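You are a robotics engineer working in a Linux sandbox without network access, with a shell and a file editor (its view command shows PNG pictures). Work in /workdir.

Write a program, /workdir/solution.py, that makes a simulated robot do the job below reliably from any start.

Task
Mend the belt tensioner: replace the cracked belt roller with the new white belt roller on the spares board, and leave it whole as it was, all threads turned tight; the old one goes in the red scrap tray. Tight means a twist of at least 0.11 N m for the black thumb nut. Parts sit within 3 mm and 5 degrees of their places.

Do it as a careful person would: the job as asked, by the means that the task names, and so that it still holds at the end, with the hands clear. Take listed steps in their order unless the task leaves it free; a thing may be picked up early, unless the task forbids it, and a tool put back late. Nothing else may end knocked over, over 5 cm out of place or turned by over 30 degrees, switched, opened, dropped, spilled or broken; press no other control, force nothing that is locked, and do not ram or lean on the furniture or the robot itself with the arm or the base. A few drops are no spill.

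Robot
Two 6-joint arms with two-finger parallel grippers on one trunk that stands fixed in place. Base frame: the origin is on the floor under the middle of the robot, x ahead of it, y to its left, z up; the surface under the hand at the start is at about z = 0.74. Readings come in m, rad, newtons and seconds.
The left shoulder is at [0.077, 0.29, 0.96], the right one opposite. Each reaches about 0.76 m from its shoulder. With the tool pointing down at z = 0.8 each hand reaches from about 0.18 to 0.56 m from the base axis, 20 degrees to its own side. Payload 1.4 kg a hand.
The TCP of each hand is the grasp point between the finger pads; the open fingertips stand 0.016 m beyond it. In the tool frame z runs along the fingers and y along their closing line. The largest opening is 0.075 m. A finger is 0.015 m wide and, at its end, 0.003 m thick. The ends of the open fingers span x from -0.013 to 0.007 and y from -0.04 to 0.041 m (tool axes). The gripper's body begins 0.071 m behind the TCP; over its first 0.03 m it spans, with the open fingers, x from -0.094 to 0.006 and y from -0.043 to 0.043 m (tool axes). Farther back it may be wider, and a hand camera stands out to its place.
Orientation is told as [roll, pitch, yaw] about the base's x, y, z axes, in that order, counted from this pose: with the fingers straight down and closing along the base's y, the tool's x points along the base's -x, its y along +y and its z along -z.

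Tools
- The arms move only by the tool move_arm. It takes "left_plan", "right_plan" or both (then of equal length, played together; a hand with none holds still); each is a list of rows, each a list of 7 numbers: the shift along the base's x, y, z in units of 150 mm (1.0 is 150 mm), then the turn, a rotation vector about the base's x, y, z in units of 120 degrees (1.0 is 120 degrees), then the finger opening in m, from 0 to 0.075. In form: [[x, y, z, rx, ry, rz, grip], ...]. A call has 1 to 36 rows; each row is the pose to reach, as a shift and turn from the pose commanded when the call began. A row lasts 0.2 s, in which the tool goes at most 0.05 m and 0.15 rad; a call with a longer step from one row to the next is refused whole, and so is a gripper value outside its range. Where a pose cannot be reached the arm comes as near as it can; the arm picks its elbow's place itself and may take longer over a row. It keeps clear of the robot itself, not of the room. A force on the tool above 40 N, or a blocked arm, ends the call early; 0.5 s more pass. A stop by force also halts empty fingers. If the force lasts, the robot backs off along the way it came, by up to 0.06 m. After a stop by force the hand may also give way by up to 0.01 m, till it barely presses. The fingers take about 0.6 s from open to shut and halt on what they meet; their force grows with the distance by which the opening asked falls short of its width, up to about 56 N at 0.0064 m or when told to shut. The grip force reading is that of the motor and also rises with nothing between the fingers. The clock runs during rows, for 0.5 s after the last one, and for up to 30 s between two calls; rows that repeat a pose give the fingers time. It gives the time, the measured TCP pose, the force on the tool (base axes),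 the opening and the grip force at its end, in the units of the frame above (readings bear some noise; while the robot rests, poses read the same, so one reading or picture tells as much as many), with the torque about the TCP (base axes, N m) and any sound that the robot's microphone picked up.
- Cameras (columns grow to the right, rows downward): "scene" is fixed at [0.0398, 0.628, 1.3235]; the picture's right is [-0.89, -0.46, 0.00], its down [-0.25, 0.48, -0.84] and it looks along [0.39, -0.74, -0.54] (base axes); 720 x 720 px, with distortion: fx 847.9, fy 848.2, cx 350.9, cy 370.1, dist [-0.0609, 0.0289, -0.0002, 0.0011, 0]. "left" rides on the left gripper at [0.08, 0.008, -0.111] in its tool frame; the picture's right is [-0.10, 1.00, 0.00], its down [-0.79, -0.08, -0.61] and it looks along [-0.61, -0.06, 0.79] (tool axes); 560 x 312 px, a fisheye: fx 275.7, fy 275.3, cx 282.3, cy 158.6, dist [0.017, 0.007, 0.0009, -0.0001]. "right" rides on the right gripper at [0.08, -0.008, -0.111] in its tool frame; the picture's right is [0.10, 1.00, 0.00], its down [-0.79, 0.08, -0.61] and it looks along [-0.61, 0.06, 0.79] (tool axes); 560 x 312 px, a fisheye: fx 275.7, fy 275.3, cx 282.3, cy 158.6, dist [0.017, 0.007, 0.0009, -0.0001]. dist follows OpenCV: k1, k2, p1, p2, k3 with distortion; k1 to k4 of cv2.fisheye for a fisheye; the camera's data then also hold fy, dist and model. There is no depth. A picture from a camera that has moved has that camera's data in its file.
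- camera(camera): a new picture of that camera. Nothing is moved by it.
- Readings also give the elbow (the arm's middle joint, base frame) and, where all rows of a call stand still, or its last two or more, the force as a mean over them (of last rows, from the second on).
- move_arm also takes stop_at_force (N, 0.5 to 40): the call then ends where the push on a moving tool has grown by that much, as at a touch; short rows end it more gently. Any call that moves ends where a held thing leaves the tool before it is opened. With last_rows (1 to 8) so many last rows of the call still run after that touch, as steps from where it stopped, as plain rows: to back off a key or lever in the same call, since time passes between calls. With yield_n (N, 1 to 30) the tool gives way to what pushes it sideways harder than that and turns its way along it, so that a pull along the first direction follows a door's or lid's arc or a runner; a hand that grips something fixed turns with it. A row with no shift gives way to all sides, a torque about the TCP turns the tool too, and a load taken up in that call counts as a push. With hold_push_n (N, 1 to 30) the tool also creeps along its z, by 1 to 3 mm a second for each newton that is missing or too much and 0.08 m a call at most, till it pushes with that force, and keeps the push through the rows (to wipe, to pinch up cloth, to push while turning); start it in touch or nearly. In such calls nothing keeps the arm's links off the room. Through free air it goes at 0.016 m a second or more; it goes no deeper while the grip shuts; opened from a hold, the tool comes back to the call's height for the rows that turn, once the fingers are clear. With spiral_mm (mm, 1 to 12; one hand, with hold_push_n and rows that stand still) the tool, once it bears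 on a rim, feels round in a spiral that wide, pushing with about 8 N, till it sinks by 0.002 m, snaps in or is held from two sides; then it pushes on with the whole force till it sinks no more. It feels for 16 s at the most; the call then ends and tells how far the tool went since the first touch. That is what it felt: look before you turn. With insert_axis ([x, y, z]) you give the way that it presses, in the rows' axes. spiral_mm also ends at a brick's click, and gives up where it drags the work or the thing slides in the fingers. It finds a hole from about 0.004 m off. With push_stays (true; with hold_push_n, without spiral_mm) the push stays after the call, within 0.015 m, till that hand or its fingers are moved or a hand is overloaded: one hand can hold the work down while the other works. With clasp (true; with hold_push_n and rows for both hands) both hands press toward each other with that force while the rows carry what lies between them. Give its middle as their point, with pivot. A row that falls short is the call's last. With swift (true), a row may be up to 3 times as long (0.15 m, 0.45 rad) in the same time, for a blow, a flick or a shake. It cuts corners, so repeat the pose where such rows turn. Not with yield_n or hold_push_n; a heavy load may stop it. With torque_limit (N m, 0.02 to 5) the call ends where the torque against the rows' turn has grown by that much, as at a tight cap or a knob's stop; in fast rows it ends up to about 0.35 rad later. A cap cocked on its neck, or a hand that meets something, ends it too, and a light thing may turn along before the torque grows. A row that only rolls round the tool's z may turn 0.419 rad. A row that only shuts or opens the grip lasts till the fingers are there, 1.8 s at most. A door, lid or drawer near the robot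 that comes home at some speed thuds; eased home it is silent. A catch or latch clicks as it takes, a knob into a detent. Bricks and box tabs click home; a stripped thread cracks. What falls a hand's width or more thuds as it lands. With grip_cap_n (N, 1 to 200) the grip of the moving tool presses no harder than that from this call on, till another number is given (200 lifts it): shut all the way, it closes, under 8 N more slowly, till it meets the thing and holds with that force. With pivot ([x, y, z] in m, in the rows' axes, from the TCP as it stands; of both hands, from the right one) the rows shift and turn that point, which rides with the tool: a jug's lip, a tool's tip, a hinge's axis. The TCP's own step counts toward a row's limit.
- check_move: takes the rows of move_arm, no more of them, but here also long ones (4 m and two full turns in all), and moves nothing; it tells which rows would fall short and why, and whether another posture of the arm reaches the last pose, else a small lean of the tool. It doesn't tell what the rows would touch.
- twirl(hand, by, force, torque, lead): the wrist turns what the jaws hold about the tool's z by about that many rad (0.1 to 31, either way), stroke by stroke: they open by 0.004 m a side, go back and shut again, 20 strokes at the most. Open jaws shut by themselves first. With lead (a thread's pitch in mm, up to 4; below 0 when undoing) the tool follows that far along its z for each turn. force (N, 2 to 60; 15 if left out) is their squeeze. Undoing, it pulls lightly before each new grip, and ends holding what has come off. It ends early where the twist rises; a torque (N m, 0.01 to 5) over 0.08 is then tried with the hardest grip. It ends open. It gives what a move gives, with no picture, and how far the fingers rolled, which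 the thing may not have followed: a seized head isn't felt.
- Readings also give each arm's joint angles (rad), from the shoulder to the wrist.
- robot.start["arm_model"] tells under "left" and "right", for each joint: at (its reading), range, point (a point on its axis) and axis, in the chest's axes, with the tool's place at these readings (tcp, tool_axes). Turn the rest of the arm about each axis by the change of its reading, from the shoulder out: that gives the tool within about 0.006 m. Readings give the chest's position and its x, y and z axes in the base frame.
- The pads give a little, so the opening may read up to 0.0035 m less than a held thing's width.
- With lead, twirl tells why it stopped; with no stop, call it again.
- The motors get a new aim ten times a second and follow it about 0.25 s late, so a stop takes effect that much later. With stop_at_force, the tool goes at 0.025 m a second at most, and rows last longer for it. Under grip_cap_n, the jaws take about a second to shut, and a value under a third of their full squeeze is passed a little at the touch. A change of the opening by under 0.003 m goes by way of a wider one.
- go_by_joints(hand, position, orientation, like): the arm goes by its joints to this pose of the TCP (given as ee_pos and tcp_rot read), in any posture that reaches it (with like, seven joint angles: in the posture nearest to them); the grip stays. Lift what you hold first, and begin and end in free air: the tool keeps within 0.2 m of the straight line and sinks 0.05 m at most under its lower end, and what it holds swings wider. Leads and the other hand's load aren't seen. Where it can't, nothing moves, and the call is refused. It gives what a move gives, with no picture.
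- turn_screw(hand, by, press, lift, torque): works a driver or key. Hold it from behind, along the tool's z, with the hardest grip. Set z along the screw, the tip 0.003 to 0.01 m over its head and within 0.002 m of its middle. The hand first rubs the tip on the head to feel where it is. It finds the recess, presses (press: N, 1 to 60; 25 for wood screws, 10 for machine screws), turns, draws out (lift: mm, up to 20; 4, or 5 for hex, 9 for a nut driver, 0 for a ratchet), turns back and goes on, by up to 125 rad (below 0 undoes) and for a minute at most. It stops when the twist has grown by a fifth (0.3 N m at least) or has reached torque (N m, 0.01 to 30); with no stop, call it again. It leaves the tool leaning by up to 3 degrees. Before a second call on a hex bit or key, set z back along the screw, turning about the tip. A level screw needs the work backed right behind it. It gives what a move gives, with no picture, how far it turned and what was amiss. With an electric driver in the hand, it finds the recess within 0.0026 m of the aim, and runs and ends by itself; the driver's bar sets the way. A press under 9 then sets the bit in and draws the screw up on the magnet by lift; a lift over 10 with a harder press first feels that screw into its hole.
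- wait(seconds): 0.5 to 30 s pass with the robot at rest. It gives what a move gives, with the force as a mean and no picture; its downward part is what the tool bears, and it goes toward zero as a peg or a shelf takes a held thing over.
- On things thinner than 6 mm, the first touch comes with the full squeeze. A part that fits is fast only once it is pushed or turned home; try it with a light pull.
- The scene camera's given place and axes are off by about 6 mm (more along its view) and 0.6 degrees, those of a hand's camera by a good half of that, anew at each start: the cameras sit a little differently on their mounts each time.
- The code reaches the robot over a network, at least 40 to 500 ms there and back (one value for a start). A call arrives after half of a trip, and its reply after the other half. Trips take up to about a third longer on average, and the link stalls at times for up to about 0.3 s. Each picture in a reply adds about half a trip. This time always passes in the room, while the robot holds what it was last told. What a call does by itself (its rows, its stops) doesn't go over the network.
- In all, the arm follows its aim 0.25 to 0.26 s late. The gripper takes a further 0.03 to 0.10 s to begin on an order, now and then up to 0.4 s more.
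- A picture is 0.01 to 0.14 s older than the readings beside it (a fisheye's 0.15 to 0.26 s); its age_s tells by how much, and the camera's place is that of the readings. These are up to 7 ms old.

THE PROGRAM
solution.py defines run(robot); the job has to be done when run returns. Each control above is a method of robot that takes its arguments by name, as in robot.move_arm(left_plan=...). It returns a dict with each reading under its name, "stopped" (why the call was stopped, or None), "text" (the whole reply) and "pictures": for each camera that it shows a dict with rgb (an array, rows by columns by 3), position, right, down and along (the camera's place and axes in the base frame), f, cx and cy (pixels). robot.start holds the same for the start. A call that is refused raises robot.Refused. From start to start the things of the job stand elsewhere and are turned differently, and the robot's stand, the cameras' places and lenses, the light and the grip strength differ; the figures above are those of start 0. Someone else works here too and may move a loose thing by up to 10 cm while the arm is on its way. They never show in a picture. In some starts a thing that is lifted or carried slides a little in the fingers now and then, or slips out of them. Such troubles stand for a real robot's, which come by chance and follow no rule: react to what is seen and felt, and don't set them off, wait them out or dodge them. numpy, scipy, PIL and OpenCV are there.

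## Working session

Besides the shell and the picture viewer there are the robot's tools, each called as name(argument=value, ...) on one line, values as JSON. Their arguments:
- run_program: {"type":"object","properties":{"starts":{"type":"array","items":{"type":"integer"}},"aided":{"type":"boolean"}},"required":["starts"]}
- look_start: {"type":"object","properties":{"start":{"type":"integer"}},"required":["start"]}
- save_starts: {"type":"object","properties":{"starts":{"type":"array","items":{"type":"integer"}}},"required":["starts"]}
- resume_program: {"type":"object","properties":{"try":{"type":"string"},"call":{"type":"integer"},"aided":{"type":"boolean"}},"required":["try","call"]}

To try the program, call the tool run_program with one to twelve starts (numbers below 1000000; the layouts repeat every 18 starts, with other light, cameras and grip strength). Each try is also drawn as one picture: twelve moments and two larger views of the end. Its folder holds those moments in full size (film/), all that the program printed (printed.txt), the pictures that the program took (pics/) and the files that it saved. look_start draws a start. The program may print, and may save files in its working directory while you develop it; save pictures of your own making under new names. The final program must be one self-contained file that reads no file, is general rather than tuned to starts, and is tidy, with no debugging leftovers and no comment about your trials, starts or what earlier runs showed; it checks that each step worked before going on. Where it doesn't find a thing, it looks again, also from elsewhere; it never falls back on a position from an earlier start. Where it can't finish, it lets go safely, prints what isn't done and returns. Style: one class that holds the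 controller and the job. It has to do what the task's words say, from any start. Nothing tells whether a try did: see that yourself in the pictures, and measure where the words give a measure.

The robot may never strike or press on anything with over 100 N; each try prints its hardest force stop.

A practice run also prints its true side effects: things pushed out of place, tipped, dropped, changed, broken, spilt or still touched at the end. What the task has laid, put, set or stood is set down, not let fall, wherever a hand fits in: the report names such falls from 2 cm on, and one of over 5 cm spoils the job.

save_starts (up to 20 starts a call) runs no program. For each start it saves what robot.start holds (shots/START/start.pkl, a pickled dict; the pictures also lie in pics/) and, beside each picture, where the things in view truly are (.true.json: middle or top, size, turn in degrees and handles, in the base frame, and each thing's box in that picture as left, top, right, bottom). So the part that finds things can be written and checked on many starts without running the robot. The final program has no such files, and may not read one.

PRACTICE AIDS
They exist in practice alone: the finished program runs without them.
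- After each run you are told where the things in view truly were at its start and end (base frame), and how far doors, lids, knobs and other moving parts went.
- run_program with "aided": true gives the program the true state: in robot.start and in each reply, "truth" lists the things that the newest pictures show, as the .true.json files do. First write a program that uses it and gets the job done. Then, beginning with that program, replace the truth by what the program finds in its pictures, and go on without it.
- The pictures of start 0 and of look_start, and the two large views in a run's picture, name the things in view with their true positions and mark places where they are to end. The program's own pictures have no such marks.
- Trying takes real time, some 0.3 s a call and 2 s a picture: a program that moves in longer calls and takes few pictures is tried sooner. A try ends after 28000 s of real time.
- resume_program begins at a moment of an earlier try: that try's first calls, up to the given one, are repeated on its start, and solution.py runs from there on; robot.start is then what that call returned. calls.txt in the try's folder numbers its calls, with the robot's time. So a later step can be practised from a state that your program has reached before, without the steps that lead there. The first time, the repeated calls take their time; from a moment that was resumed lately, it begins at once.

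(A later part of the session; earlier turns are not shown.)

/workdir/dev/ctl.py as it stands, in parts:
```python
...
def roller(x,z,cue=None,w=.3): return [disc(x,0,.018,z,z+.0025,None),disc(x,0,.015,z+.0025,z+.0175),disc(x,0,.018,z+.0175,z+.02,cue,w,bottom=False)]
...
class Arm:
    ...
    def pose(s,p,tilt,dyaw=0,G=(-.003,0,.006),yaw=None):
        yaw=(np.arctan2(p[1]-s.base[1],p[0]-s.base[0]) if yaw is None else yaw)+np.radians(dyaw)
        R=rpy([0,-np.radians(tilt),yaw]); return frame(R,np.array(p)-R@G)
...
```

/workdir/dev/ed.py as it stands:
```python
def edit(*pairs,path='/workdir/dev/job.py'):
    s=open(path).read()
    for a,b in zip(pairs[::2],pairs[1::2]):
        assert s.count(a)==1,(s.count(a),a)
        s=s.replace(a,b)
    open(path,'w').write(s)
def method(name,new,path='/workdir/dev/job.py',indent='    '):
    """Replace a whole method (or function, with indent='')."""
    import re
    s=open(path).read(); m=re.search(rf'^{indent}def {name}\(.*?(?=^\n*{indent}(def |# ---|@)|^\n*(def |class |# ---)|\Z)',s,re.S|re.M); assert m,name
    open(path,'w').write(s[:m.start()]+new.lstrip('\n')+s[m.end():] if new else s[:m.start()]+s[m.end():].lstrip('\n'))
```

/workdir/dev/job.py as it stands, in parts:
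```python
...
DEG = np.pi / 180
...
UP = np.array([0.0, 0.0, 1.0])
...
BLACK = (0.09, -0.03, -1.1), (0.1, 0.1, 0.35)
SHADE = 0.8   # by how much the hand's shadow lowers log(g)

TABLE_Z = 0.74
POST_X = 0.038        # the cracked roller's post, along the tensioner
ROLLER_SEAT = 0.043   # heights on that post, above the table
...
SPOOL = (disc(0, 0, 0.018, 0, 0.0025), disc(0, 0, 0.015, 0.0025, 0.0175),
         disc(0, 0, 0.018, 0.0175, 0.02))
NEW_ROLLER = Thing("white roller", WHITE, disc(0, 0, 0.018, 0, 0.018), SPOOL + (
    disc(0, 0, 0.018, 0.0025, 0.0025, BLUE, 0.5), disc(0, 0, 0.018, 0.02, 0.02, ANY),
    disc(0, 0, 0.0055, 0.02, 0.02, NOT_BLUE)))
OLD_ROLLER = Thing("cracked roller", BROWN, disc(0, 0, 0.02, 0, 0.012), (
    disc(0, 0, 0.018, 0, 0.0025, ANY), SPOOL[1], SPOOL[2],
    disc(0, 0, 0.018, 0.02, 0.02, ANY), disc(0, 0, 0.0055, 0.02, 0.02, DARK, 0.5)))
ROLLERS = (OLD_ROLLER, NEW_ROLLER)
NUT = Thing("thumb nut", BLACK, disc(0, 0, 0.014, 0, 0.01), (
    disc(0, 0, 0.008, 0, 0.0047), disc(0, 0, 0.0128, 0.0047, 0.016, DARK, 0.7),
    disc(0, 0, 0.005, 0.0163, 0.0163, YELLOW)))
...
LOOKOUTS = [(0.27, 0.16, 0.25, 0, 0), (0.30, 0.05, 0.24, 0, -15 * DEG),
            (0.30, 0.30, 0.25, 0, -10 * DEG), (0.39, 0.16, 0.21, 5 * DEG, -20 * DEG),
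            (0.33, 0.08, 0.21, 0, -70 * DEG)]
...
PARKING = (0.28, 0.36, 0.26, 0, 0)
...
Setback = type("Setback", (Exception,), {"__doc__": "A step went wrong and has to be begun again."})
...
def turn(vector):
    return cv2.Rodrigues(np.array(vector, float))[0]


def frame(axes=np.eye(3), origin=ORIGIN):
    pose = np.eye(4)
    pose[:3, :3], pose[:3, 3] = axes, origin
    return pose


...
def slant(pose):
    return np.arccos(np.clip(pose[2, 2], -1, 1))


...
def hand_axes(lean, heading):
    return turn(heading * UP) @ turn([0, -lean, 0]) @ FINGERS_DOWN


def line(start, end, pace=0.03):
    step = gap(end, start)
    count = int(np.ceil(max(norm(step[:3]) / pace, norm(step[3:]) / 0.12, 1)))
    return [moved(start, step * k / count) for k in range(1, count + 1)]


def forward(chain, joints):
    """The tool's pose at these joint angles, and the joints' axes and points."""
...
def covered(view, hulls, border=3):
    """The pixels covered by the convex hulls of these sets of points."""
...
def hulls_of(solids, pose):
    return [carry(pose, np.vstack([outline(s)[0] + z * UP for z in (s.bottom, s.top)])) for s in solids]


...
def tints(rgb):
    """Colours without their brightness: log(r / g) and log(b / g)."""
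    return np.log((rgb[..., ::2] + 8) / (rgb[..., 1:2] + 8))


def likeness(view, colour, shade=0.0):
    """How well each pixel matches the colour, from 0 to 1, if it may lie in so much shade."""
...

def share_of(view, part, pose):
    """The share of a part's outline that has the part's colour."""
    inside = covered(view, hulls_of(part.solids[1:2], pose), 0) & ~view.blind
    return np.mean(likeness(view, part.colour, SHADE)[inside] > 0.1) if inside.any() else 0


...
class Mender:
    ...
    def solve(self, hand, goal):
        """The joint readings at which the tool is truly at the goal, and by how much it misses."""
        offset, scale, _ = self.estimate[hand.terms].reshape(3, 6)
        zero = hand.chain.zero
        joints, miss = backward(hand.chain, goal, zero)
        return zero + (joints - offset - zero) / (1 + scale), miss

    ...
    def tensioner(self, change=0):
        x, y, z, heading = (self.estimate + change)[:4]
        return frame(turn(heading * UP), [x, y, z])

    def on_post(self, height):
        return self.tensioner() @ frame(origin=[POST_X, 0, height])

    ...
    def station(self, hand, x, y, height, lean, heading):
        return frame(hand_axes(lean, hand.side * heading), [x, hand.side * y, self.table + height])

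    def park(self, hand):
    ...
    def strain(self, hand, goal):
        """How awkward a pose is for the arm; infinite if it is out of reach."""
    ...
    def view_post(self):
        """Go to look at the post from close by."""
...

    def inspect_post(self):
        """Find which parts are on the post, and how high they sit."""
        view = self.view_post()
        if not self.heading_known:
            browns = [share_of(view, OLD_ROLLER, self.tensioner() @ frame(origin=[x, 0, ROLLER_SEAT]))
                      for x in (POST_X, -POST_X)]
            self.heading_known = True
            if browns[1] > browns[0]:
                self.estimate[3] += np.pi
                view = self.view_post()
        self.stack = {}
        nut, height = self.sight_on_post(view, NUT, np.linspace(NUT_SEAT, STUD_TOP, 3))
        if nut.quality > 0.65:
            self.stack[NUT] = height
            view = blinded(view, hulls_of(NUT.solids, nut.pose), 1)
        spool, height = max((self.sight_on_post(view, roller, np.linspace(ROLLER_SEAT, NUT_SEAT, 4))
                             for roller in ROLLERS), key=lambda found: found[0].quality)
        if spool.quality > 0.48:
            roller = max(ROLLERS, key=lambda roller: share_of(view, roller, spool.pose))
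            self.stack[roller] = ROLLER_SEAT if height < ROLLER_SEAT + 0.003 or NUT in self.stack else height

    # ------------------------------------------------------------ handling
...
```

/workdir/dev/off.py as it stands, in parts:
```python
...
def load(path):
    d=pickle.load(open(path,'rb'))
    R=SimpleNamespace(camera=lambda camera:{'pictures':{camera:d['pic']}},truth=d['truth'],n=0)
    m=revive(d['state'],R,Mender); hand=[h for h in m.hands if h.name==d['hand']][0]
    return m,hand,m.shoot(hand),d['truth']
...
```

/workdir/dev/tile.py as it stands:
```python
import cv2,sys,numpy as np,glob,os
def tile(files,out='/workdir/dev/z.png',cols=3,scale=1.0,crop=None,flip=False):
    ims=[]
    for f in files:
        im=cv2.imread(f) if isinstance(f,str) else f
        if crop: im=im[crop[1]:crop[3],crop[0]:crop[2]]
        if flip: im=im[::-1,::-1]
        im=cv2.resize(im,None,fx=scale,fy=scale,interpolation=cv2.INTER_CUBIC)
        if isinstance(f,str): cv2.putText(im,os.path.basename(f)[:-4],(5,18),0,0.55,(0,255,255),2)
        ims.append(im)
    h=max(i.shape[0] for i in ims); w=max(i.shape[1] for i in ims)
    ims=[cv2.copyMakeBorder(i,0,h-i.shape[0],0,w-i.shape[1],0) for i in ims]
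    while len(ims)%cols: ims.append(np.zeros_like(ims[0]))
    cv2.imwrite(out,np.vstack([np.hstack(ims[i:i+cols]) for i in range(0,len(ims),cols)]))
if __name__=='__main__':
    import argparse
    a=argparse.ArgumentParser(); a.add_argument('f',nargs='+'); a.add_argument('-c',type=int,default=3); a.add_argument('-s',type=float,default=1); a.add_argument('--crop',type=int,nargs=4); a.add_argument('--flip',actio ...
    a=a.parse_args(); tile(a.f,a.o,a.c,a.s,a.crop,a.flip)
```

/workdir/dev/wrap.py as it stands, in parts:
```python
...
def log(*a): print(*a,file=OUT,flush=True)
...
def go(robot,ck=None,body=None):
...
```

```bash
cd /workdir/dev; python3 - <<'E'
from ed import *
edit('''def share_of(view, part, pose):
    """The share of a part's outline that has the part's colour."""
    inside = covered(view, hulls_of(part.solids[1:2], pose), 0) & ~view.blind
    return np.mean(likeness(view, part.colour, SHADE)[inside] > 0.1) if inside.any() else 0
''','''def which_roller(view, pose):
    """Tell by its tint which roller stands at this pose."""
    inside = covered(view, hulls_of(SPOOL[1:2], pose), 0) & ~view.blind
    if not inside.any():
        raise Setback("the roller is hidden")
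    blue = np.median(tints(view.rgb[inside]) - tints(view.table), axis=0)[1]
    return OLD_ROLLER if blue < YELLOWED else NEW_ROLLER
''',
'''SHADE = 0.8   # by how much the hand's shadow lowers log(g)
''','''SHADE = 0.8        # by how much the hand's shadow lowers log(g)
YELLOWED = -0.24   # the log(b / g) that parts the cracked roller from the white ones
''',
'''        view = self.view_post()
        if not self.heading_known:
            browns = [share_of(view, OLD_ROLLER, self.tensioner() @ frame(origin=[x, 0, ROLLER_SEAT]))
                      for x in (POST_X, -POST_X)]
            self.heading_known = True
            if browns[1] > browns[0]:
                self.estimate[3] += np.pi
                view = self.view_post()
        self.stack = {}
''','''        view = self.view_post() if self.heading_known else self.find_cracked_end()
        self.stack = {}
''',
'''    def inspect_post(self):''','''    def find_cracked_end(self):
        """Look at the tensioner's posts in turn to tell which one bears the cracked roller."""
        for _ in range(2):
            view = self.view_post()
            if which_roller(view, self.on_post(ROLLER_SEAT)) is OLD_ROLLER:
                self.heading_known = True
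                return view
            self.estimate[3] += np.pi
        raise Setback("the cracked roller was not found")

    def inspect_post(self):''',
'''            roller = max(ROLLERS, key=lambda roller: share_of(view, roller, spool.pose))
            self.stack[roller] = ROLLER_SEAT if height < ROLLER_SEAT + 0.003 or NUT in self.stack else height
''','''            seated = height < ROLLER_SEAT + 0.003 or NUT in self.stack
            self.stack[which_roller(view, spool.pose)] = ROLLER_SEAT if seated else height
''',
'''        return frame(hand_axes(lean, hand.side * heading), [x, hand.side * y, self.table + height])
''','''        """A pose above the table, leaning a little more where the wrist does not bend so far."""
        place = [x, hand.side * y, self.table + height]
        poses = [frame(hand_axes(lean + more * DEG, hand.side * heading), place) for more in (0, 5, 10)]
        return next((pose for pose in poses if self.strain(hand, pose) < np.inf), poses[0])
''')
E
grep -n "share_of" job.py; awk 'length>110' job.py
cat > t15.py <<'E'
from off import *
np.set_printoptions(precision=2)
for d in sorted(glob.glob('/workdir/runs/02[036]_start*')):
    p=sorted(glob.glob(d+'/v/*.pkl'))[-1]; m,h,shot,tr=load(p); worst=[]
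    for h in m.hands:
        w=9; leaned=0
        for a in range(10):
            nudge=turn(a*140*DEG*UP)@[0.03 if a else 0,0,0]
            G=[m.station(h,x+nudge[0],y+nudge[1],*r) for x,y,*r in LOOKOUTS]; P=m.station(h,*PARKING); G=[P]+G+[P]
            leaned+=sum(np.pi-slant(g)>1e-3 for g in G)-1
            for s,e in zip(G,G[1:]):
                half=forward(h.chain,(m.solve(h,s)[0]+m.solve(h,e)[0])/2)[0]; half[:3,3]=(s[:3,3]+e[:3,3])/2
                for q in (line(s,half,.06)+line(half,e,.06))[::2] if a in(0,2,5) else [e]:
                    j,miss=m.solve(h,q); w=min(w,np.minimum(j-h.limits[:,0],h.limits[:,1]-j).min())
        worst.append(f'{w:.2f} ({leaned})')
    print(d[-14:],*worst,end=' | ')
E
python3 t15.py
```

```text
20_start100003 0.01 (27) 0.13 (0) | 20_start123458 0.09 (1) 0.09 (2) | 20_start200002 0.10 (3) 0.09 (2) | /020_start2345 0.07 (27) 0.09 (3) | 20_start300006 0.13 (0) 0.15 (0) | 20_start400011 0.14 (0) 0.13 (0) | 20_start500005 0.08 (2) 0.09 (0) | 20_start600013 0.08 (2) 0.09 (0) | 20_start700001 0.08 (0) 0.09 (1) | /020_start7001 0.09 (1) 0.09 (1) | 20_start800011 0.08 (2) 0.09 (0) | 20_start900016 0.08 (2) 0.08 (1) | /023_start3006 0.12 (0) 0.14 (0) | /023_start3007 0.08 (2) 0.09 (0) | /023_start3008 0.07 (5) 0.08 (0) | /023_start3010 0.09 (2) 0.09 (2) | /023_start3013 0.16 (0) 0.08 (2) | /023_start3014 0.08 (0) 0.09 (1) | /023_start3015 0.08 (3) 0.10 (0) | /023_start3016 0.08 (5) 0.10 (3) | /023_start3017 0.11 (3) 0.08 (1) | /023_start3019 0.03 (6) 0.13 (0) | /023_start3022 0.11 (3) 0.08 (1) | /023_start3023 0.08 (1) 0.09 (1) | 26_start444247 0.13 (0) 0.10 (2) | 26_start564071 0.07 (27) 0.09 (3) | 
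```

```bash
cd /workdir; cp dev/job.py dev/job_v27.py; cp dev/job.py solution.py; python3 -c "
import random; random.seed(2712)
L=[0,2,4,5,6,8,10,12,13,14,15,16]
print([18*random.randrange(300,55000)+l for l in L])"
```

```text
[333630, 321878, 352786, 177071, 83058, 451106, 558352, 698772, 231925, 571298, 742335, 218608]
```

run_program(starts=[333630,321878,352786,177071,83058,451106,558352,698772,231925,571298,742335,218608], aided=false)

```text
start 333630: the program ran to its end; ended at 798 s after 327 calls; force stops 0; side effects: none; picture: runs/027_start333630/film.png
truly, at the start (base frame, m): tensioner base middle [0.386, -0.038, 0.776], turned -85.0 degrees; white belt roller middle [0.382, 0.0, 0.793], turned -85.0 degrees; white belt roller middle [0.495, -0.037, 0.75], turned -144.0 degrees; black thumb nut middle [0.382, 0.0, 0.812], turned -85.0 degrees; black thumb nut middle [0.389, -0.075, 0.812], turned -85.0 degrees; cracked belt roller middle [0.389, -0.075, 0.793], turned -85.0 degrees; red scrap tray top [0.434, 0.172, 0.744], turned 75.0 degrees; red scrap tray middle [0.434, 0.172, 0.755], turned -105.0 degrees; spares board middle [0.424, -0.258, 0.747], turned -105.0 degrees; belt tensioner leaflet middle [0.705, -0.038, 0.873], turned -88.0 degrees
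truly, at the end (base frame, m): tensioner base middle [0.386, -0.038, 0.776], turned -85.0 degrees; white belt roller middle [0.383, 0.0, 0.793], turned -85.0 degrees; white belt roller middle [0.389, -0.076, 0.793], turned -140.0 degrees; black thumb nut middle [0.383, 0.0, 0.812], turned -85.0 degrees; black thumb nut middle [0.389, -0.076, 0.812], turned -62.0 degrees; cracked belt roller middle [0.435, 0.171, 0.754], turned -34.0 degrees; red scrap tray top [0.434, 0.172, 0.744], turned 75.0 degrees; spares board middle [0.424, -0.258, 0.747], turned -105.0 degrees; red scrap tray middle [0.434, 0.172, 0.755], turned -105.0 degrees; orange t-shirt middle [0.603, 0.493, 0.788], its own corners (two of the hem, then the upper outer ends) [[0.697, 0.501, 0.748], [0.592, 0.474, 0.746], [0.683, 0.622, 0.756], [0.672, 0.433, 0.745]], the middle of its top edge [0.492, 0.525, 0.748], 12% lying open

start 321878: the program ran to its end; ended at 842 s after 327 calls; force stops 0; side effects: none; picture: runs/027_start321878/film.png
truly, at the start (base frame, m): tensioner base middle [0.484, 0.002, 0.776], turned -91.0 degrees; white belt roller middle [0.484, 0.04, 0.793], turned -91.0 degrees; white belt roller middle [0.351, -0.197, 0.759], turned -97.0 degrees; black thumb nut middle [0.484, 0.04, 0.812], turned -91.0 degrees; black thumb nut middle [0.483, -0.036, 0.812], turned -91.0 degrees; cracked belt roller middle [0.483, -0.036, 0.793], turned -91.0 degrees; red scrap tray top [0.356, 0.189, 0.744], turned 65.0 degrees; spares board middle [0.404, -0.166, 0.747], turned -88.0 degrees; red scrap tray middle [0.356, 0.189, 0.755], turned -115.0 degrees; belt tensioner leaflet middle [0.681, -0.061, 0.873], turned -96.0 degrees
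truly, at the end (base frame, m): tensioner base middle [0.484, 0.002, 0.776], turned -91.0 degrees; white belt roller middle [0.484, 0.039, 0.793], turned -91.0 degrees; white belt roller middle [0.484, -0.037, 0.793], turned -99.0 degrees; black thumb nut middle [0.485, 0.04, 0.812], turned -91.0 degrees; black thumb nut middle [0.484, -0.036, 0.812], turned -61.0 degrees; cracked belt roller middle [0.358, 0.189, 0.754], turned -108.0 degrees; red scrap tray top [0.356, 0.189, 0.744], turned 64.0 degrees; red scrap tray middle [0.356, 0.189, 0.755], turned -116.0 degrees; spares board middle [0.404, -0.166, 0.747], turned -88.0 degrees; orange t-shirt middle [0.603, 0.542, 0.788], its own corners (two of the hem, then the upper outer ends) [[0.697, 0.551, 0.748], [0.593, 0.523, 0.746], [0.684, 0.671, 0.756], [0.672, 0.483, 0.745]], the middle of its top edge [0.493, 0.575, 0.748], 12% lying open

start 352786: the program ran to its end; ended at 1002 s after 369 calls; force stops 0; side effects: none; picture: runs/027_start352786/film.png
truly, at the start (base frame, m): tensioner base middle [0.519, 0.056, 0.776], turned -104.0 degrees; white belt roller middle [0.529, 0.093, 0.793], turned -104.0 degrees; white belt roller middle [0.44, -0.206, 0.75], turned 158.0 degrees; black thumb nut middle [0.529, 0.093, 0.812], turned -104.0 degrees; black thumb nut middle [0.51, 0.02, 0.812], turned -104.0 degrees; cracked belt roller middle [0.51, 0.02, 0.793], turned -104.0 degrees; red scrap tray top [0.453, 0.263, 0.744], turned 66.0 degrees; red scrap tray middle [0.453, 0.263, 0.755], turned -114.0 degrees; spares board middle [0.458, -0.111, 0.747], turned -88.0 degrees; belt tensioner leaflet middle [0.728, 0.087, 0.873], turned -85.0 degrees
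truly, at the end (base frame, m): tensioner base middle [0.52, 0.056, 0.776], turned -104.0 degrees; white belt roller middle [0.529, 0.092, 0.793], turned -104.0 degrees; white belt roller middle [0.511, 0.019, 0.793], turned 20.0 degrees; black thumb nut middle [0.529, 0.093, 0.812], turned -104.0 degrees; black thumb nut middle [0.511, 0.019, 0.812], turned -10.0 degrees; cracked belt roller middle [0.454, 0.264, 0.754], turned 13.0 degrees; red scrap tray top [0.454, 0.263, 0.744], turned 66.0 degrees; red scrap tray middle [0.454, 0.263, 0.755], turned -114.0 degrees; spares board middle [0.458, -0.111, 0.747], turned -88.0 degrees

start 177071: the program ran to its end; ended at 808 s after 365 calls; force stops 0; side effects: none; picture: runs/027_start177071/film.png
truly, at the start (base frame, m): tensioner base middle [0.46, 0.049, 0.776], turned -44.0 degrees; white belt roller middle [0.433, 0.075, 0.793], turned -44.0 degrees; white belt roller middle [0.485, -0.174, 0.759], turned 91.0 degrees; black thumb nut middle [0.433, 0.075, 0.812], turned -44.0 degrees; black thumb nut middle [0.488, 0.022, 0.812], turned -44.0 degrees; cracked belt roller middle [0.488, 0.022, 0.793], turned -44.0 degrees; red scrap tray top [0.471, 0.259, 0.744], turned 108.0 degrees; red scrap tray middle [0.471, 0.259, 0.755], turned -72.0 degrees; spares board middle [0.482, -0.135, 0.747], turned -126.0 degrees
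truly, at the end (base frame, m): tensioner base middle [0.461, 0.048, 0.776], turned -44.0 degrees; white belt roller middle [0.433, 0.074, 0.793], turned -44.0 degrees; white belt roller middle [0.488, 0.022, 0.793], turned -30.0 degrees; black thumb nut middle [0.434, 0.074, 0.812], turned -44.0 degrees; black thumb nut middle [0.488, 0.022, 0.812], turned 30.0 degrees; cracked belt roller middle [0.473, 0.261, 0.754], turned -72.0 degrees; red scrap tray top [0.471, 0.259, 0.744], turned 108.0 degrees; red scrap tray middle [0.471, 0.259, 0.755], turned -72.0 degrees; spares board middle [0.482, -0.135, 0.747], turned -126.0 degrees

start 83058: the program ran to its end; ended at 803 s after 343 calls; force stops 0; side effects: none; picture: runs/027_start83058/film.png
truly, at the start (base frame, m): tensioner base middle [0.354, -0.097, 0.776], turned -63.0 degrees; white belt roller middle [0.337, -0.063, 0.793], turned -63.0 degrees; white belt roller middle [0.428, -0.302, 0.756], turned 134.0 degrees; black thumb nut middle [0.337, -0.063, 0.812], turned -63.0 degrees; black thumb nut middle [0.371, -0.131, 0.812], turned -63.0 degrees; cracked belt roller middle [0.371, -0.131, 0.793], turned -63.0 degrees; red scrap tray top [0.394, 0.118, 0.744], turned 89.0 degrees; spares board middle [0.365, -0.293, 0.747], turned -89.0 degrees; red scrap tray middle [0.394, 0.118, 0.755], turned -91.0 degrees; belt tensioner leaflet middle [0.648, -0.174, 0.873], turned -77.0 degrees
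truly, at the end (base frame, m): tensioner base middle [0.354, -0.097, 0.776], turned -63.0 degrees; white belt roller middle [0.337, -0.063, 0.793], turned -63.0 degrees; white belt roller middle [0.371, -0.131, 0.793], turned -153.0 degrees; black thumb nut middle [0.337, -0.063, 0.812], turned -63.0 degrees; black thumb nut middle [0.371, -0.131, 0.812], turned -46.0 degrees; cracked belt roller middle [0.396, 0.117, 0.754], turned 4.0 degrees; red scrap tray top [0.394, 0.118, 0.744], turned 89.0 degrees; spares board middle [0.365, -0.293, 0.747], turned -89.0 degrees; orange t-shirt middle [0.553, 0.442, 0.788], its own corners (two of the hem, then the upper outer ends) [[0.647, 0.451, 0.748], [0.543, 0.423, 0.746], [0.634, 0.571, 0.756], [0.622, 0.383, 0.745]], the middle of its top edge [0.443, 0.475, 0.748], 12% lying open; red scrap tray middle [0.394, 0.118, 0.755], turned -91.0 degrees

start 451106: the program ran to its end; ended at 774 s after 344 calls; force stops 0; side effects: none; picture: runs/027_start451106/film.png
truly, at the start (base frame, m): tensioner base middle [0.27, 0.06, 0.776], turned -82.0 degrees; white belt roller middle [0.265, 0.097, 0.793], turned -82.0 degrees; white belt roller middle [0.343, -0.147, 0.759], turned 167.0 degrees; black thumb nut middle [0.265, 0.097, 0.812], turned -82.0 degrees; black thumb nut middle [0.275, 0.022, 0.812], turned -82.0 degrees; cracked belt roller middle [0.275, 0.022, 0.793], turned -82.0 degrees; red scrap tray top [0.402, 0.257, 0.744], turned 119.0 degrees; spares board middle [0.393, -0.154, 0.747], turned -108.0 degrees; red scrap tray middle [0.402, 0.257, 0.755], turned -61.0 degrees; belt tensioner leaflet middle [0.614, 0.06, 0.873], turned -94.0 degrees
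truly, at the end (base frame, m): tensioner base middle [0.27, 0.06, 0.776], turned -82.0 degrees; white belt roller middle [0.265, 0.097, 0.793], turned -82.0 degrees; white belt roller middle [0.276, 0.022, 0.793], turned -104.0 degrees; black thumb nut middle [0.265, 0.097, 0.812], turned -82.0 degrees; black thumb nut middle [0.276, 0.022, 0.812], turned -58.0 degrees; cracked belt roller middle [0.405, 0.259, 0.754], turned 4.0 degrees; red scrap tray top [0.402, 0.257, 0.744], turned 119.0 degrees; red scrap tray middle [0.402, 0.257, 0.755], turned -61.0 degrees; spares board middle [0.393, -0.154, 0.747], turned -108.0 degrees; orange t-shirt middle [0.553, 0.592, 0.788], its own corners (two of the hem, then the upper outer ends) [[0.647, 0.601, 0.748], [0.543, 0.573, 0.746], [0.634, 0.721, 0.756], [0.622, 0.533, 0.745]], the middle of its top edge [0.443, 0.625, 0.748], 12% lying open

start 558352: the program ran to its end; ended at 747 s after 327 calls; force stops 0; side effects: none; picture: runs/027_start558352/film.png
truly, at the start (base frame, m): tensioner base middle [0.47, -0.041, 0.776], turned -98.0 degrees; white belt roller middle [0.475, -0.003, 0.793], turned -98.0 degrees; white belt roller middle [0.413, -0.168, 0.759], turned 57.0 degrees; black thumb nut middle [0.475, -0.003, 0.812], turned -98.0 degrees; black thumb nut middle [0.465, -0.079, 0.812], turned -98.0 degrees; cracked belt roller middle [0.465, -0.079, 0.793], turned -98.0 degrees; red scrap tray top [0.423, 0.16, 0.744], turned 107.0 degrees; red scrap tray middle [0.423, 0.16, 0.755], turned -73.0 degrees; spares board middle [0.453, -0.216, 0.747], turned -93.0 degrees; belt tensioner leaflet middle [0.725, -0.072, 0.873], turned -103.0 degrees
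truly, at the end (base frame, m): tensioner base middle [0.471, -0.041, 0.776], turned -97.0 degrees; white belt roller middle [0.476, -0.004, 0.793], turned -97.0 degrees; white belt roller middle [0.466, -0.079, 0.793], turned 129.0 degrees; black thumb nut middle [0.476, -0.004, 0.812], turned -97.0 degrees; black thumb nut middle [0.466, -0.079, 0.812], turned -67.0 degrees; cracked belt roller middle [0.425, 0.161, 0.754], turned -17.0 degrees; red scrap tray top [0.423, 0.16, 0.744], turned 107.0 degrees; spares board middle [0.453, -0.216, 0.747], turned -93.0 degrees; red scrap tray middle [0.423, 0.16, 0.755], turned -73.0 degrees

start 698772: the program ran to its end; ended at 869 s after 332 calls; force stops 0; side effects: none; picture: runs/027_start698772/film.png
truly, at the start (base frame, m): tensioner base middle [0.287, 0.099, 0.776], turned -74.0 degrees; white belt roller middle [0.276, 0.136, 0.793], turned -74.0 degrees; white belt roller middle [0.474, 0.106, 0.75], turned 82.0 degrees; black thumb nut middle [0.276, 0.136, 0.812], turned -74.0 degrees; black thumb nut middle [0.297, 0.063, 0.812], turned -74.0 degrees; cracked belt roller middle [0.297, 0.063, 0.793], turned -74.0 degrees; red scrap tray top [0.355, 0.322, 0.744], turned 110.0 degrees; spares board middle [0.382, -0.105, 0.747], turned -108.0 degrees; red scrap tray middle [0.355, 0.322, 0.755], turned -70.0 degrees; belt tensioner leaflet middle [0.651, 0.115, 0.873], turned -89.0 degrees
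truly, at the end (base frame, m): tensioner base middle [0.285, 0.099, 0.776], turned -76.0 degrees; white belt roller middle [0.275, 0.136, 0.793], turned -76.0 degrees; white belt roller middle [0.294, 0.063, 0.793], turned 19.0 degrees; black thumb nut middle [0.276, 0.136, 0.812], turned -76.0 degrees; black thumb nut middle [0.294, 0.063, 0.812], turned -50.0 degrees; cracked belt roller middle [0.356, 0.321, 0.754], turned -4.0 degrees; red scrap tray top [0.355, 0.322, 0.744], turned 110.0 degrees; red scrap tray middle [0.355, 0.322, 0.755], turned -70.0 degrees; spares board middle [0.382, -0.105, 0.747], turned -108.0 degrees; orange t-shirt middle [0.553, 0.643, 0.788], its own corners (two of the hem, then the upper outer ends) [[0.647, 0.651, 0.748], [0.542, 0.623, 0.746], [0.633, 0.772, 0.756], [0.622, 0.583, 0.745]], the middle of its top edge [0.442, 0.675, 0.748], 12% lying open

start 231925: the program ran to its end; ended at 806 s after 327 calls; force stops 0; side effects: none; picture: runs/027_start231925/film.png
truly, at the start (base frame, m): tensioner base middle [0.328, -0.009, 0.776], turned -82.0 degrees; white belt roller middle [0.322, 0.028, 0.793], turned -82.0 degrees; white belt roller middle [0.46, -0.055, 0.75], turned 59.0 degrees; black thumb nut middle [0.322, 0.028, 0.812], turned -82.0 degrees; black thumb nut middle [0.333, -0.047, 0.812], turned -82.0 degrees; cracked belt roller middle [0.333, -0.047, 0.793], turned -82.0 degrees; red scrap tray top [0.448, 0.171, 0.744], turned -83.0 degrees; spares board middle [0.366, -0.199, 0.747], turned -100.0 degrees; red scrap tray middle [0.448, 0.171, 0.755], turned 97.0 degrees; belt tensioner leaflet middle [0.704, 0.015, 0.873], turned -77.0 degrees
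truly, at the end (base frame, m): tensioner base middle [0.328, -0.01, 0.776], turned -82.0 degrees; white belt roller middle [0.323, 0.027, 0.793], turned -82.0 degrees; white belt roller middle [0.333, -0.048, 0.793], turned 107.0 degrees; black thumb nut middle [0.323, 0.028, 0.812], turned -82.0 degrees; black thumb nut middle [0.333, -0.048, 0.812], turned -43.0 degrees; cracked belt roller middle [0.451, 0.17, 0.754], turned -48.0 degrees; red scrap tray top [0.448, 0.171, 0.744], turned -83.0 degrees; spares board middle [0.366, -0.199, 0.747], turned -100.0 degrees; red scrap tray middle [0.448, 0.171, 0.755], turned 97.0 degrees; orange t-shirt middle [0.603, 0.542, 0.788], its own corners (two of the hem, then the upper outer ends) [[0.697, 0.551, 0.748], [0.593, 0.523, 0.746], [0.684, 0.671, 0.756], [0.672, 0.483, 0.745]], the middle of its top edge [0.493, 0.575, 0.748], 12% lying open

start 571298: the program ran to its end; ended at 850 s after 329 calls; force stops 0; side effects: none; picture: runs/027_start571298/film.png
truly, at the start (base frame, m): tensioner base middle [0.47, 0.056, 0.776], turned -48.0 degrees; white belt roller middle [0.445, 0.084, 0.793], turned -48.0 degrees; white belt roller middle [0.38, -0.1, 0.75], turned -158.0 degrees; black thumb nut middle [0.445, 0.084, 0.812], turned -48.0 degrees; black thumb nut middle [0.496, 0.028, 0.812], turned -48.0 degrees; cracked belt roller middle [0.496, 0.028, 0.793], turned -48.0 degrees; red scrap tray top [0.478, 0.268, 0.744], turned 107.0 degrees; red scrap tray middle [0.478, 0.268, 0.755], turned -73.0 degrees; spares board middle [0.521, -0.113, 0.747], turned -93.0 degrees
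truly, at the end (base frame, m): tensioner base middle [0.471, 0.055, 0.776], turned -47.0 degrees; white belt roller middle [0.445, 0.083, 0.793], turned -47.0 degrees; white belt roller middle [0.496, 0.027, 0.793], turned -8.0 degrees; black thumb nut middle [0.445, 0.083, 0.812], turned -47.0 degrees; black thumb nut middle [0.497, 0.027, 0.812], turned -33.0 degrees; cracked belt roller middle [0.482, 0.272, 0.754], turned -144.0 degrees; red scrap tray top [0.478, 0.268, 0.744], turned 107.0 degrees; red scrap tray middle [0.478, 0.268, 0.755], turned -73.0 degrees; spares board middle [0.521, -0.113, 0.747], turned -93.0 degrees

start 742335: the program ran to its end; ended at 820 s after 359 calls; force stops 0; side effects: none; picture: runs/027_start742335/film.png
truly, at the start (base frame, m): tensioner base middle [0.4, -0.039, 0.776], turned -80.0 degrees; white belt roller middle [0.393, -0.001, 0.793], turned -80.0 degrees; white belt roller middle [0.482, -0.205, 0.755], turned -131.0 degrees; black thumb nut middle [0.393, -0.001, 0.812], turned -80.0 degrees; black thumb nut middle [0.406, -0.076, 0.812], turned -80.0 degrees; cracked belt roller middle [0.406, -0.076, 0.793], turned -80.0 degrees; red scrap tray top [0.434, 0.161, 0.744], turned 110.0 degrees; red scrap tray middle [0.434, 0.161, 0.755], turned -70.0 degrees; spares board middle [0.415, -0.215, 0.747], turned -90.0 degrees; belt tensioner leaflet middle [0.663, -0.074, 0.873], turned -91.0 degrees
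truly, at the end (base frame, m): tensioner base middle [0.4, -0.039, 0.776], turned -80.0 degrees; white belt roller middle [0.394, -0.002, 0.793], turned -80.0 degrees; white belt roller middle [0.407, -0.077, 0.793], turned -138.0 degrees; black thumb nut middle [0.394, -0.002, 0.812], turned -80.0 degrees; black thumb nut middle [0.407, -0.076, 0.812], turned -57.0 degrees; cracked belt roller middle [0.435, 0.162, 0.754], turned -13.0 degrees; red scrap tray top [0.434, 0.161, 0.744], turned 110.0 degrees; spares board middle [0.415, -0.215, 0.747], turned -90.0 degrees; red scrap tray middle [0.434, 0.161, 0.755], turned -70.0 degrees; orange t-shirt middle [0.603, 0.493, 0.788], its own corners (two of the hem, then the upper outer ends) [[0.697, 0.501, 0.748], [0.592, 0.474, 0.746], [0.683, 0.622, 0.756], [0.672, 0.433, 0.745]], the middle of its top edge [0.492, 0.525, 0.748], 12% lying open
Setback: the white roller is not where it was.

start 218608: the program ran to its end; ended at 1253 s after 455 calls; force stops 0; side effects: none; picture: runs/027_start218608/film.png
truly, at the start (base frame, m): tensioner base middle [0.389, 0.056, 0.776], turned -94.0 degrees; white belt roller middle [0.392, 0.094, 0.793], turned -94.0 degrees; white belt roller middle [0.483, 0.014, 0.75], turned 166.0 degrees; black thumb nut middle [0.392, 0.094, 0.812], turned -94.0 degrees; black thumb nut middle [0.387, 0.018, 0.812], turned -94.0 degrees; cracked belt roller middle [0.387, 0.018, 0.793], turned -94.0 degrees; red scrap tray top [0.455, 0.254, 0.744], turned 68.0 degrees; red scrap tray middle [0.455, 0.254, 0.755], turned -112.0 degrees; spares board middle [0.504, -0.162, 0.747], turned -60.0 degrees
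truly, at the end (base frame, m): tensioner base middle [0.389, 0.056, 0.776], turned -94.0 degrees; white belt roller middle [0.392, 0.094, 0.793], turned -94.0 degrees; white belt roller middle [0.402, 0.041, 0.79], turned -163.0 degrees; black thumb nut middle [0.392, 0.094, 0.812], turned -94.0 degrees; black thumb nut middle [0.344, -0.096, 0.748], turned -151.0 degrees; cracked belt roller middle [0.456, 0.253, 0.754], turned -42.0 degrees; red scrap tray top [0.455, 0.254, 0.744], turned 68.0 degrees; red scrap tray middle [0.455, 0.254, 0.755], turned -112.0 degrees; spares board middle [0.504, -0.162, 0.747], turned -60.0 degrees
Setback: the white roller is not where it was.
Setback: the white roller is not on its seat.
Setback: the white roller was not found.
Setback: the white roller is not where it was.
Setback: the white roller is out of reach.
Setback: the white roller is out of reach.
Setback: the white roller is out of reach.
Setback: the white roller is out of reach.
Setback: the white roller is out of reach.
Setback: the white roller is out of reach.
Not done: fit the white roller.
Not done: put the thumb nut back.
Not done: turn the thumb nut tight.
```

```bash
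cd /workdir; awk 'NR>=130 && NR<=290 {printf "%s:%s%s ", $1,$2,substr($4,1,1)}' runs/027_start218608/calls.txt; echo; ls runs/027_start218608/pics | grep png | sed 's/.png//' | tr '\n' ' ' | cut -c1-2200; cat dev/tile.py
```

```text
130:360.8m 131:362.4m 132:363.6m 133:365.8m 134:366.1c 135:370.9m 136:371.1c 137:374.0m 138:374.3c 139:376.7m 140:377.0c 141:379.4m 142:379.7c 143:381.8m 144:385.0m 145:385.3c 146:389.4m 147:389.7c 148:394.4m 149:394.7c 150:397.4m 151:399.4m 152:400.6m 153:401.8m 154:404.0m 155:404.3c 156:409.5m 157:414.5m 158:414.7c 159:420.2m 160:420.5c 161:426.2m 162:429.6m 163:429.9c 164:432.7m 165:433.0c 166:436.9m 167:437.2c 168:440.3m 169:440.6c 170:444.2m 171:444.5c 172:448.6m 173:452.0m 174:452.3c 175:455.2m 176:455.5c 177:459.5m 178:459.8c 179:463.1m 180:463.4c 181:466.9m 182:467.2c 183:477.1m 184:481.7m 185:482.0c 186:503.2m 187:507.8m 188:508.1c 189:513.2m 190:513.5c 191:515.9m 192:516.2c 193:519.0m 194:519.2c 195:521.1m 196:523.5m 197:523.8c 198:527.7m 199:528.0c 200:530.3m 201:530.6c 202:533.0m 203:533.3c 204:535.6m 205:535.9c 206:539.0m 207:540.4m 208:540.7c 209:558.4m 210:559.9m 211:560.2c 212:563.1m 213:563.4c 214:565.6m 215:565.9c 216:568.4m 217:568.7c 218:571.0m 219:571.3c 220:574.4m 221:575.7m 222:576.0c 223:585.4m 224:585.7c 225:589.0m 226:589.3c 227:591.8m 228:592.1c 229:594.6m 230:594.9c 231:597.1m 232:597.4c 233:600.5m 234:601.9m 235:602.2c 236:605.1m 237:605.4c 238:607.9m 239:608.1c 240:610.6m 241:610.9c 242:613.2m 243:613.5c 244:616.6m 245:617.8m 246:618.1c 247:636.0m 248:637.3m 249:637.6c 250:641.1m 251:642.5m 252:645.7m 253:646.6m 254:648.0m 255:650.2m 256:655.3m 257:659.9m 258:660.2c 259:664.1m 260:664.4c 261:667.1m 262:667.4c 263:671.4m 264:671.7c 265:674.8m 266:675.1c 267:678.6m 268:678.9c 269:683.3m 270:686.7m 271:687.0c 272:689.8m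 273:690.0c 274:694.0m 275:694.3c 276:697.4m 277:697.7c 278:701.2m 279:701.5c 280:711.9m 281:716.5m 282:716.8c 283:736.0m 284:736.3c 285:739.0m 286:739.3c 287:743.2m 288:743.5c 289:746.7m 290:747.0c 
000_left 000_right 000_scene 004_left 006_left 009_left 011_left 014_left 018_right 021_right 023_right 026_right 028_right 032_left 036_right 041_left 043_left 046_left 048_left 055_left 063_left 070_left 076_left 082_left 089_left 095_left 101_left 107_left 113_left 119_left 125_left 131_left 136_left 142_left 148_left 154_left 156_left 158_left 160_left 167_left 169_left 171_left 173_left 175_left 179_left 181_left 183_left 190_left 193_right 195_right 199_left 201_left 203_left 205_left 207_left 211_right 213_right 215_right 217_right 219_right 223_left 227_right 229_right 231_right 233_right 236_right 238_right 241_right 243_right 245_right 248_right 252_right 254_right 256_right 258_right 260_right 263_right 265_right 268_right 270_right 272_right 274_right 277_right 279_right 281_right 283_right 285_right 288_right 292_right 301_left 303_left 305_left 308_left 310_left 312_left 315_right 317_right 319_right 321_right 323_right 327_left 329_left 331_left 333_left 335_left 338_left 341_right 343_right 345_right 347_right 349_right 352_left 355_left 357_left 359_left 361_left 363_left 365_left 367_left 370_right 372_right 374_right 377_right 379_right 382_left 384_left 386_left 389_left 391_left 393_left 396_right 398_right 400_right 402_right 404_right 407_left 410_left 412_left 414_left 416_left 418_left 421_right 423_right 425_right 427_right 429_right 433_left 435_left 437_left 439_left 441_left 443_left 446_right 448_right 450_right 453_right 455_right 458_left 460_left 462_left 464_left 466_left 468_left 472_right 474_right 476_right 478_right 480_right 483_left 485_left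 487_left 489_left 492_left 494_left 497_right 499_right 501_right 503_right 505_right 508_left 
import cv2,sys,numpy as np,glob,os
def tile(files,out='/workdir/dev/z.png',cols=3,scale=1.0,crop=None,flip=False):
    ims=[]
    for f in files:
        im=cv2.imread(f) if isinstance(f,str) else f
        if crop: im=im[crop[1]:crop[3],crop[0]:crop[2]]
        if flip: im=im[::-1,::-1]
        im=cv2.resize(im,None,fx=scale,fy=scale,interpolation=cv2.INTER_CUBIC)
        if isinstance(f,str): cv2.putText(im,os.path.basename(f)[:-4],(5,18),0,0.55,(0,255,255),2)
        ims.append(im)
    h=max(i.shape[0] for i in ims); w=max(i.shape[1] for i in ims)
    ims=[cv2.copyMakeBorder(i,0,h-i.shape[0],0,w-i.shape[1],0) for i in ims]
    while len(ims)%cols: ims.append(np.zeros_like(ims[0]))
    cv2.imwrite(out,np.vstack([np.hstack(ims[i:i+cols]) for i in range(0,len(ims),cols)]))
if __name__=='__main__':
    import argparse
    a=argparse.ArgumentParser(); a.add_argument('f',nargs='+'); a.add_argument('-c',type=int,default=3); a.add_argument('-s',type=float,default=1); a.add_argument('--crop',type=int,nargs=4); a.add_argument('--flip',action='store_true'); a.add_argument('-o',default='/workdir/dev/z.png')
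    a=a.parse_args(); tile(a.f,a.o,a.c,a.s,a.crop,a.flip)
```

```bash
cd /workdir/runs/027_start218608/pics; python3 /workdir/dev/tile.py 233_right.png 236_right.png 238_right.png 241_right.png 243_right.png 245_right.png 248_right.png 252_right.png 254_right.png 256_right.png 258_right.png 260_right.png 263_right.png 265_right.png 268_right.png 270_right.png 272_right.png 274_right.png 277_right.png 279_right.png 281_right.png 283_right.png 285_right.png 288_right.png 292_right.png -c 5 -s 1.25 --crop 170 20 420 220
```

```text
(no output)
```

View /workdir/dev/z.png

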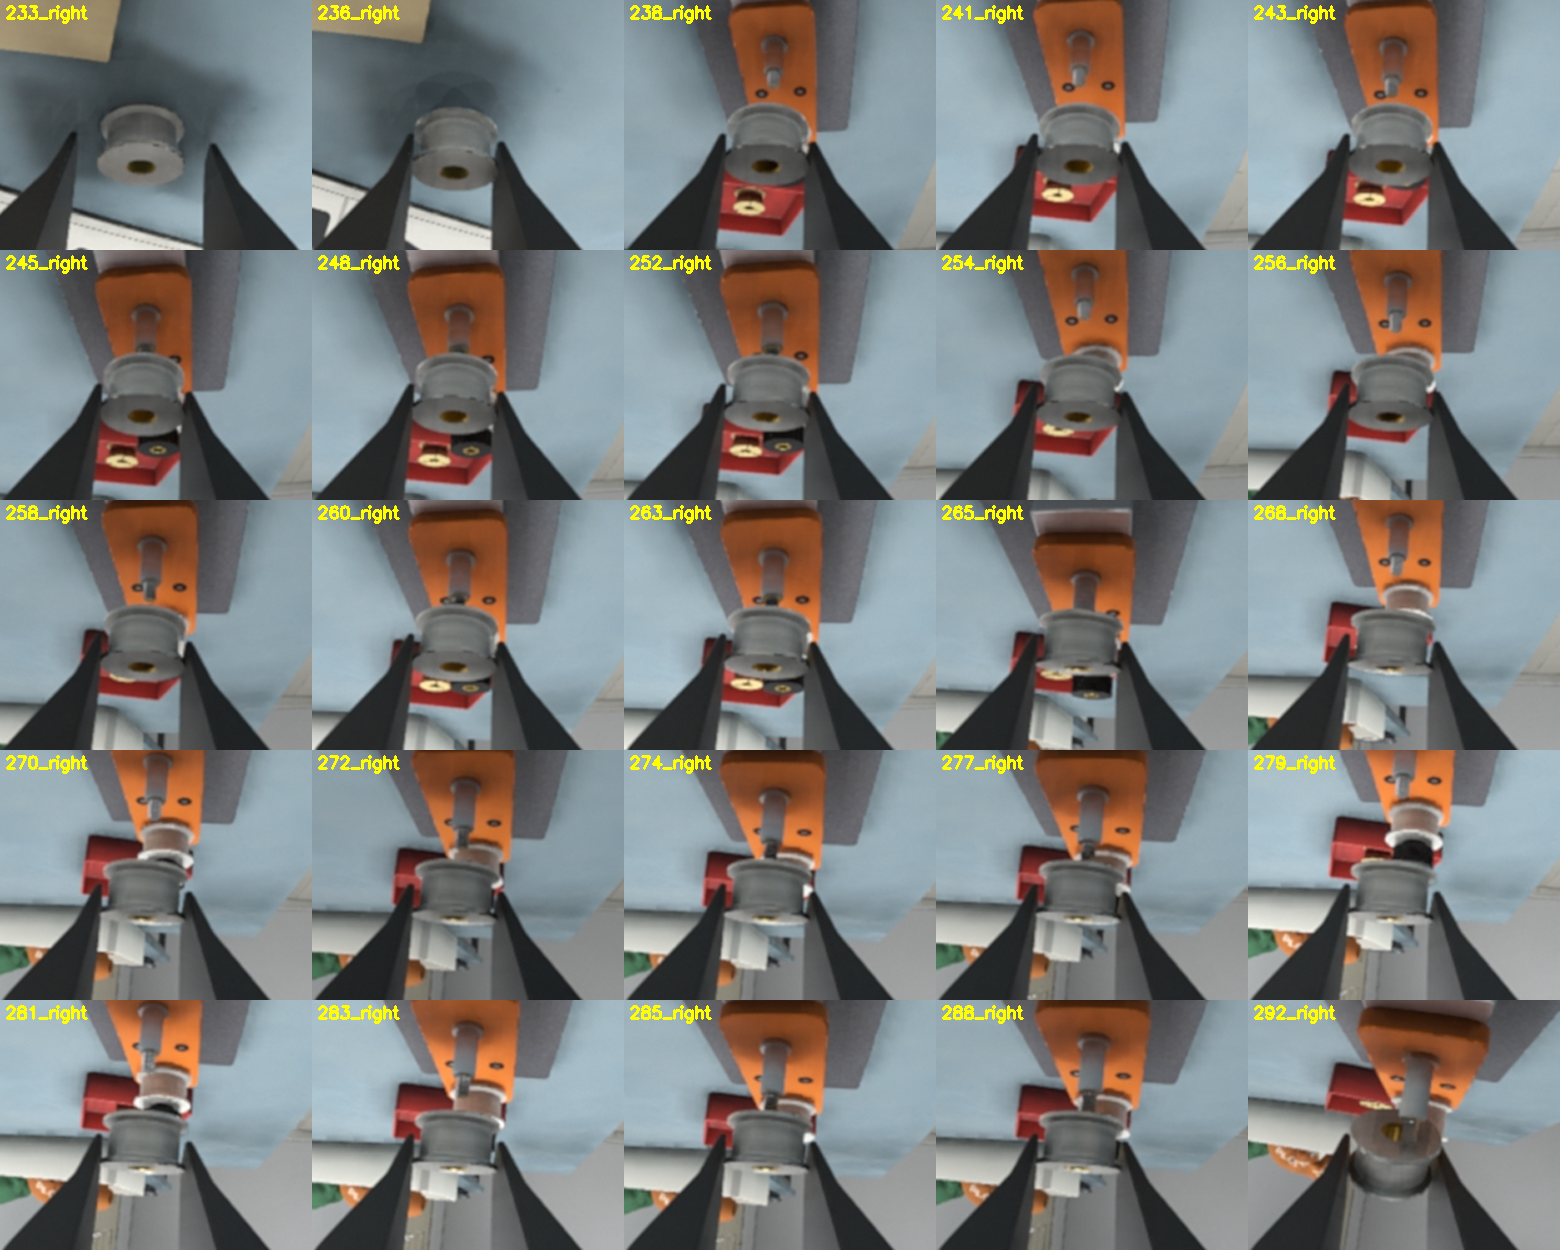

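```bash
cd /workdir; cat > dev/stub.py <<'E'
import sys; sys.path.insert(0,'/workdir/dev')
from wrap import *
def run(robot): go(robot)
E
cp dev/stub.py solution.py
```

```text
(no output)
```

run_program(starts=[218608], aided=true)

```text
start 218608: the program ran to its end; ended at 1035 s after 392 calls; force stops 0; side effects: none; picture: runs/028_start218608/film.png
truly, at the start (base frame, m): tensioner base middle [0.389, 0.056, 0.776], turned -94.0 degrees; white belt roller middle [0.392, 0.094, 0.793], turned -94.0 degrees; white belt roller middle [0.483, 0.014, 0.75], turned 166.0 degrees; black thumb nut middle [0.392, 0.094, 0.812], turned -94.0 degrees; black thumb nut middle [0.387, 0.018, 0.812], turned -94.0 degrees; cracked belt roller middle [0.387, 0.018, 0.793], turned -94.0 degrees; red scrap tray top [0.455, 0.254, 0.744], turned 68.0 degrees; red scrap tray middle [0.455, 0.254, 0.755], turned -112.0 degrees; spares board middle [0.504, -0.162, 0.747], turned -60.0 degrees
truly, at the end (base frame, m): tensioner base middle [0.389, 0.056, 0.776], turned -94.0 degrees; white belt roller middle [0.392, 0.094, 0.793], turned -94.0 degrees; white belt roller middle [0.387, 0.019, 0.793], turned -160.0 degrees; black thumb nut middle [0.392, 0.094, 0.812], turned -94.0 degrees; black thumb nut middle [0.387, 0.018, 0.812], turned -49.0 degrees; cracked belt roller middle [0.455, 0.254, 0.754], turned -40.0 degrees; red scrap tray top [0.455, 0.254, 0.744], turned 68.0 degrees; red scrap tray middle [0.455, 0.254, 0.755], turned -112.0 degrees; spares board middle [0.504, -0.162, 0.747], turned -60.0 degrees
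Setback: the white roller is not where it was.
```

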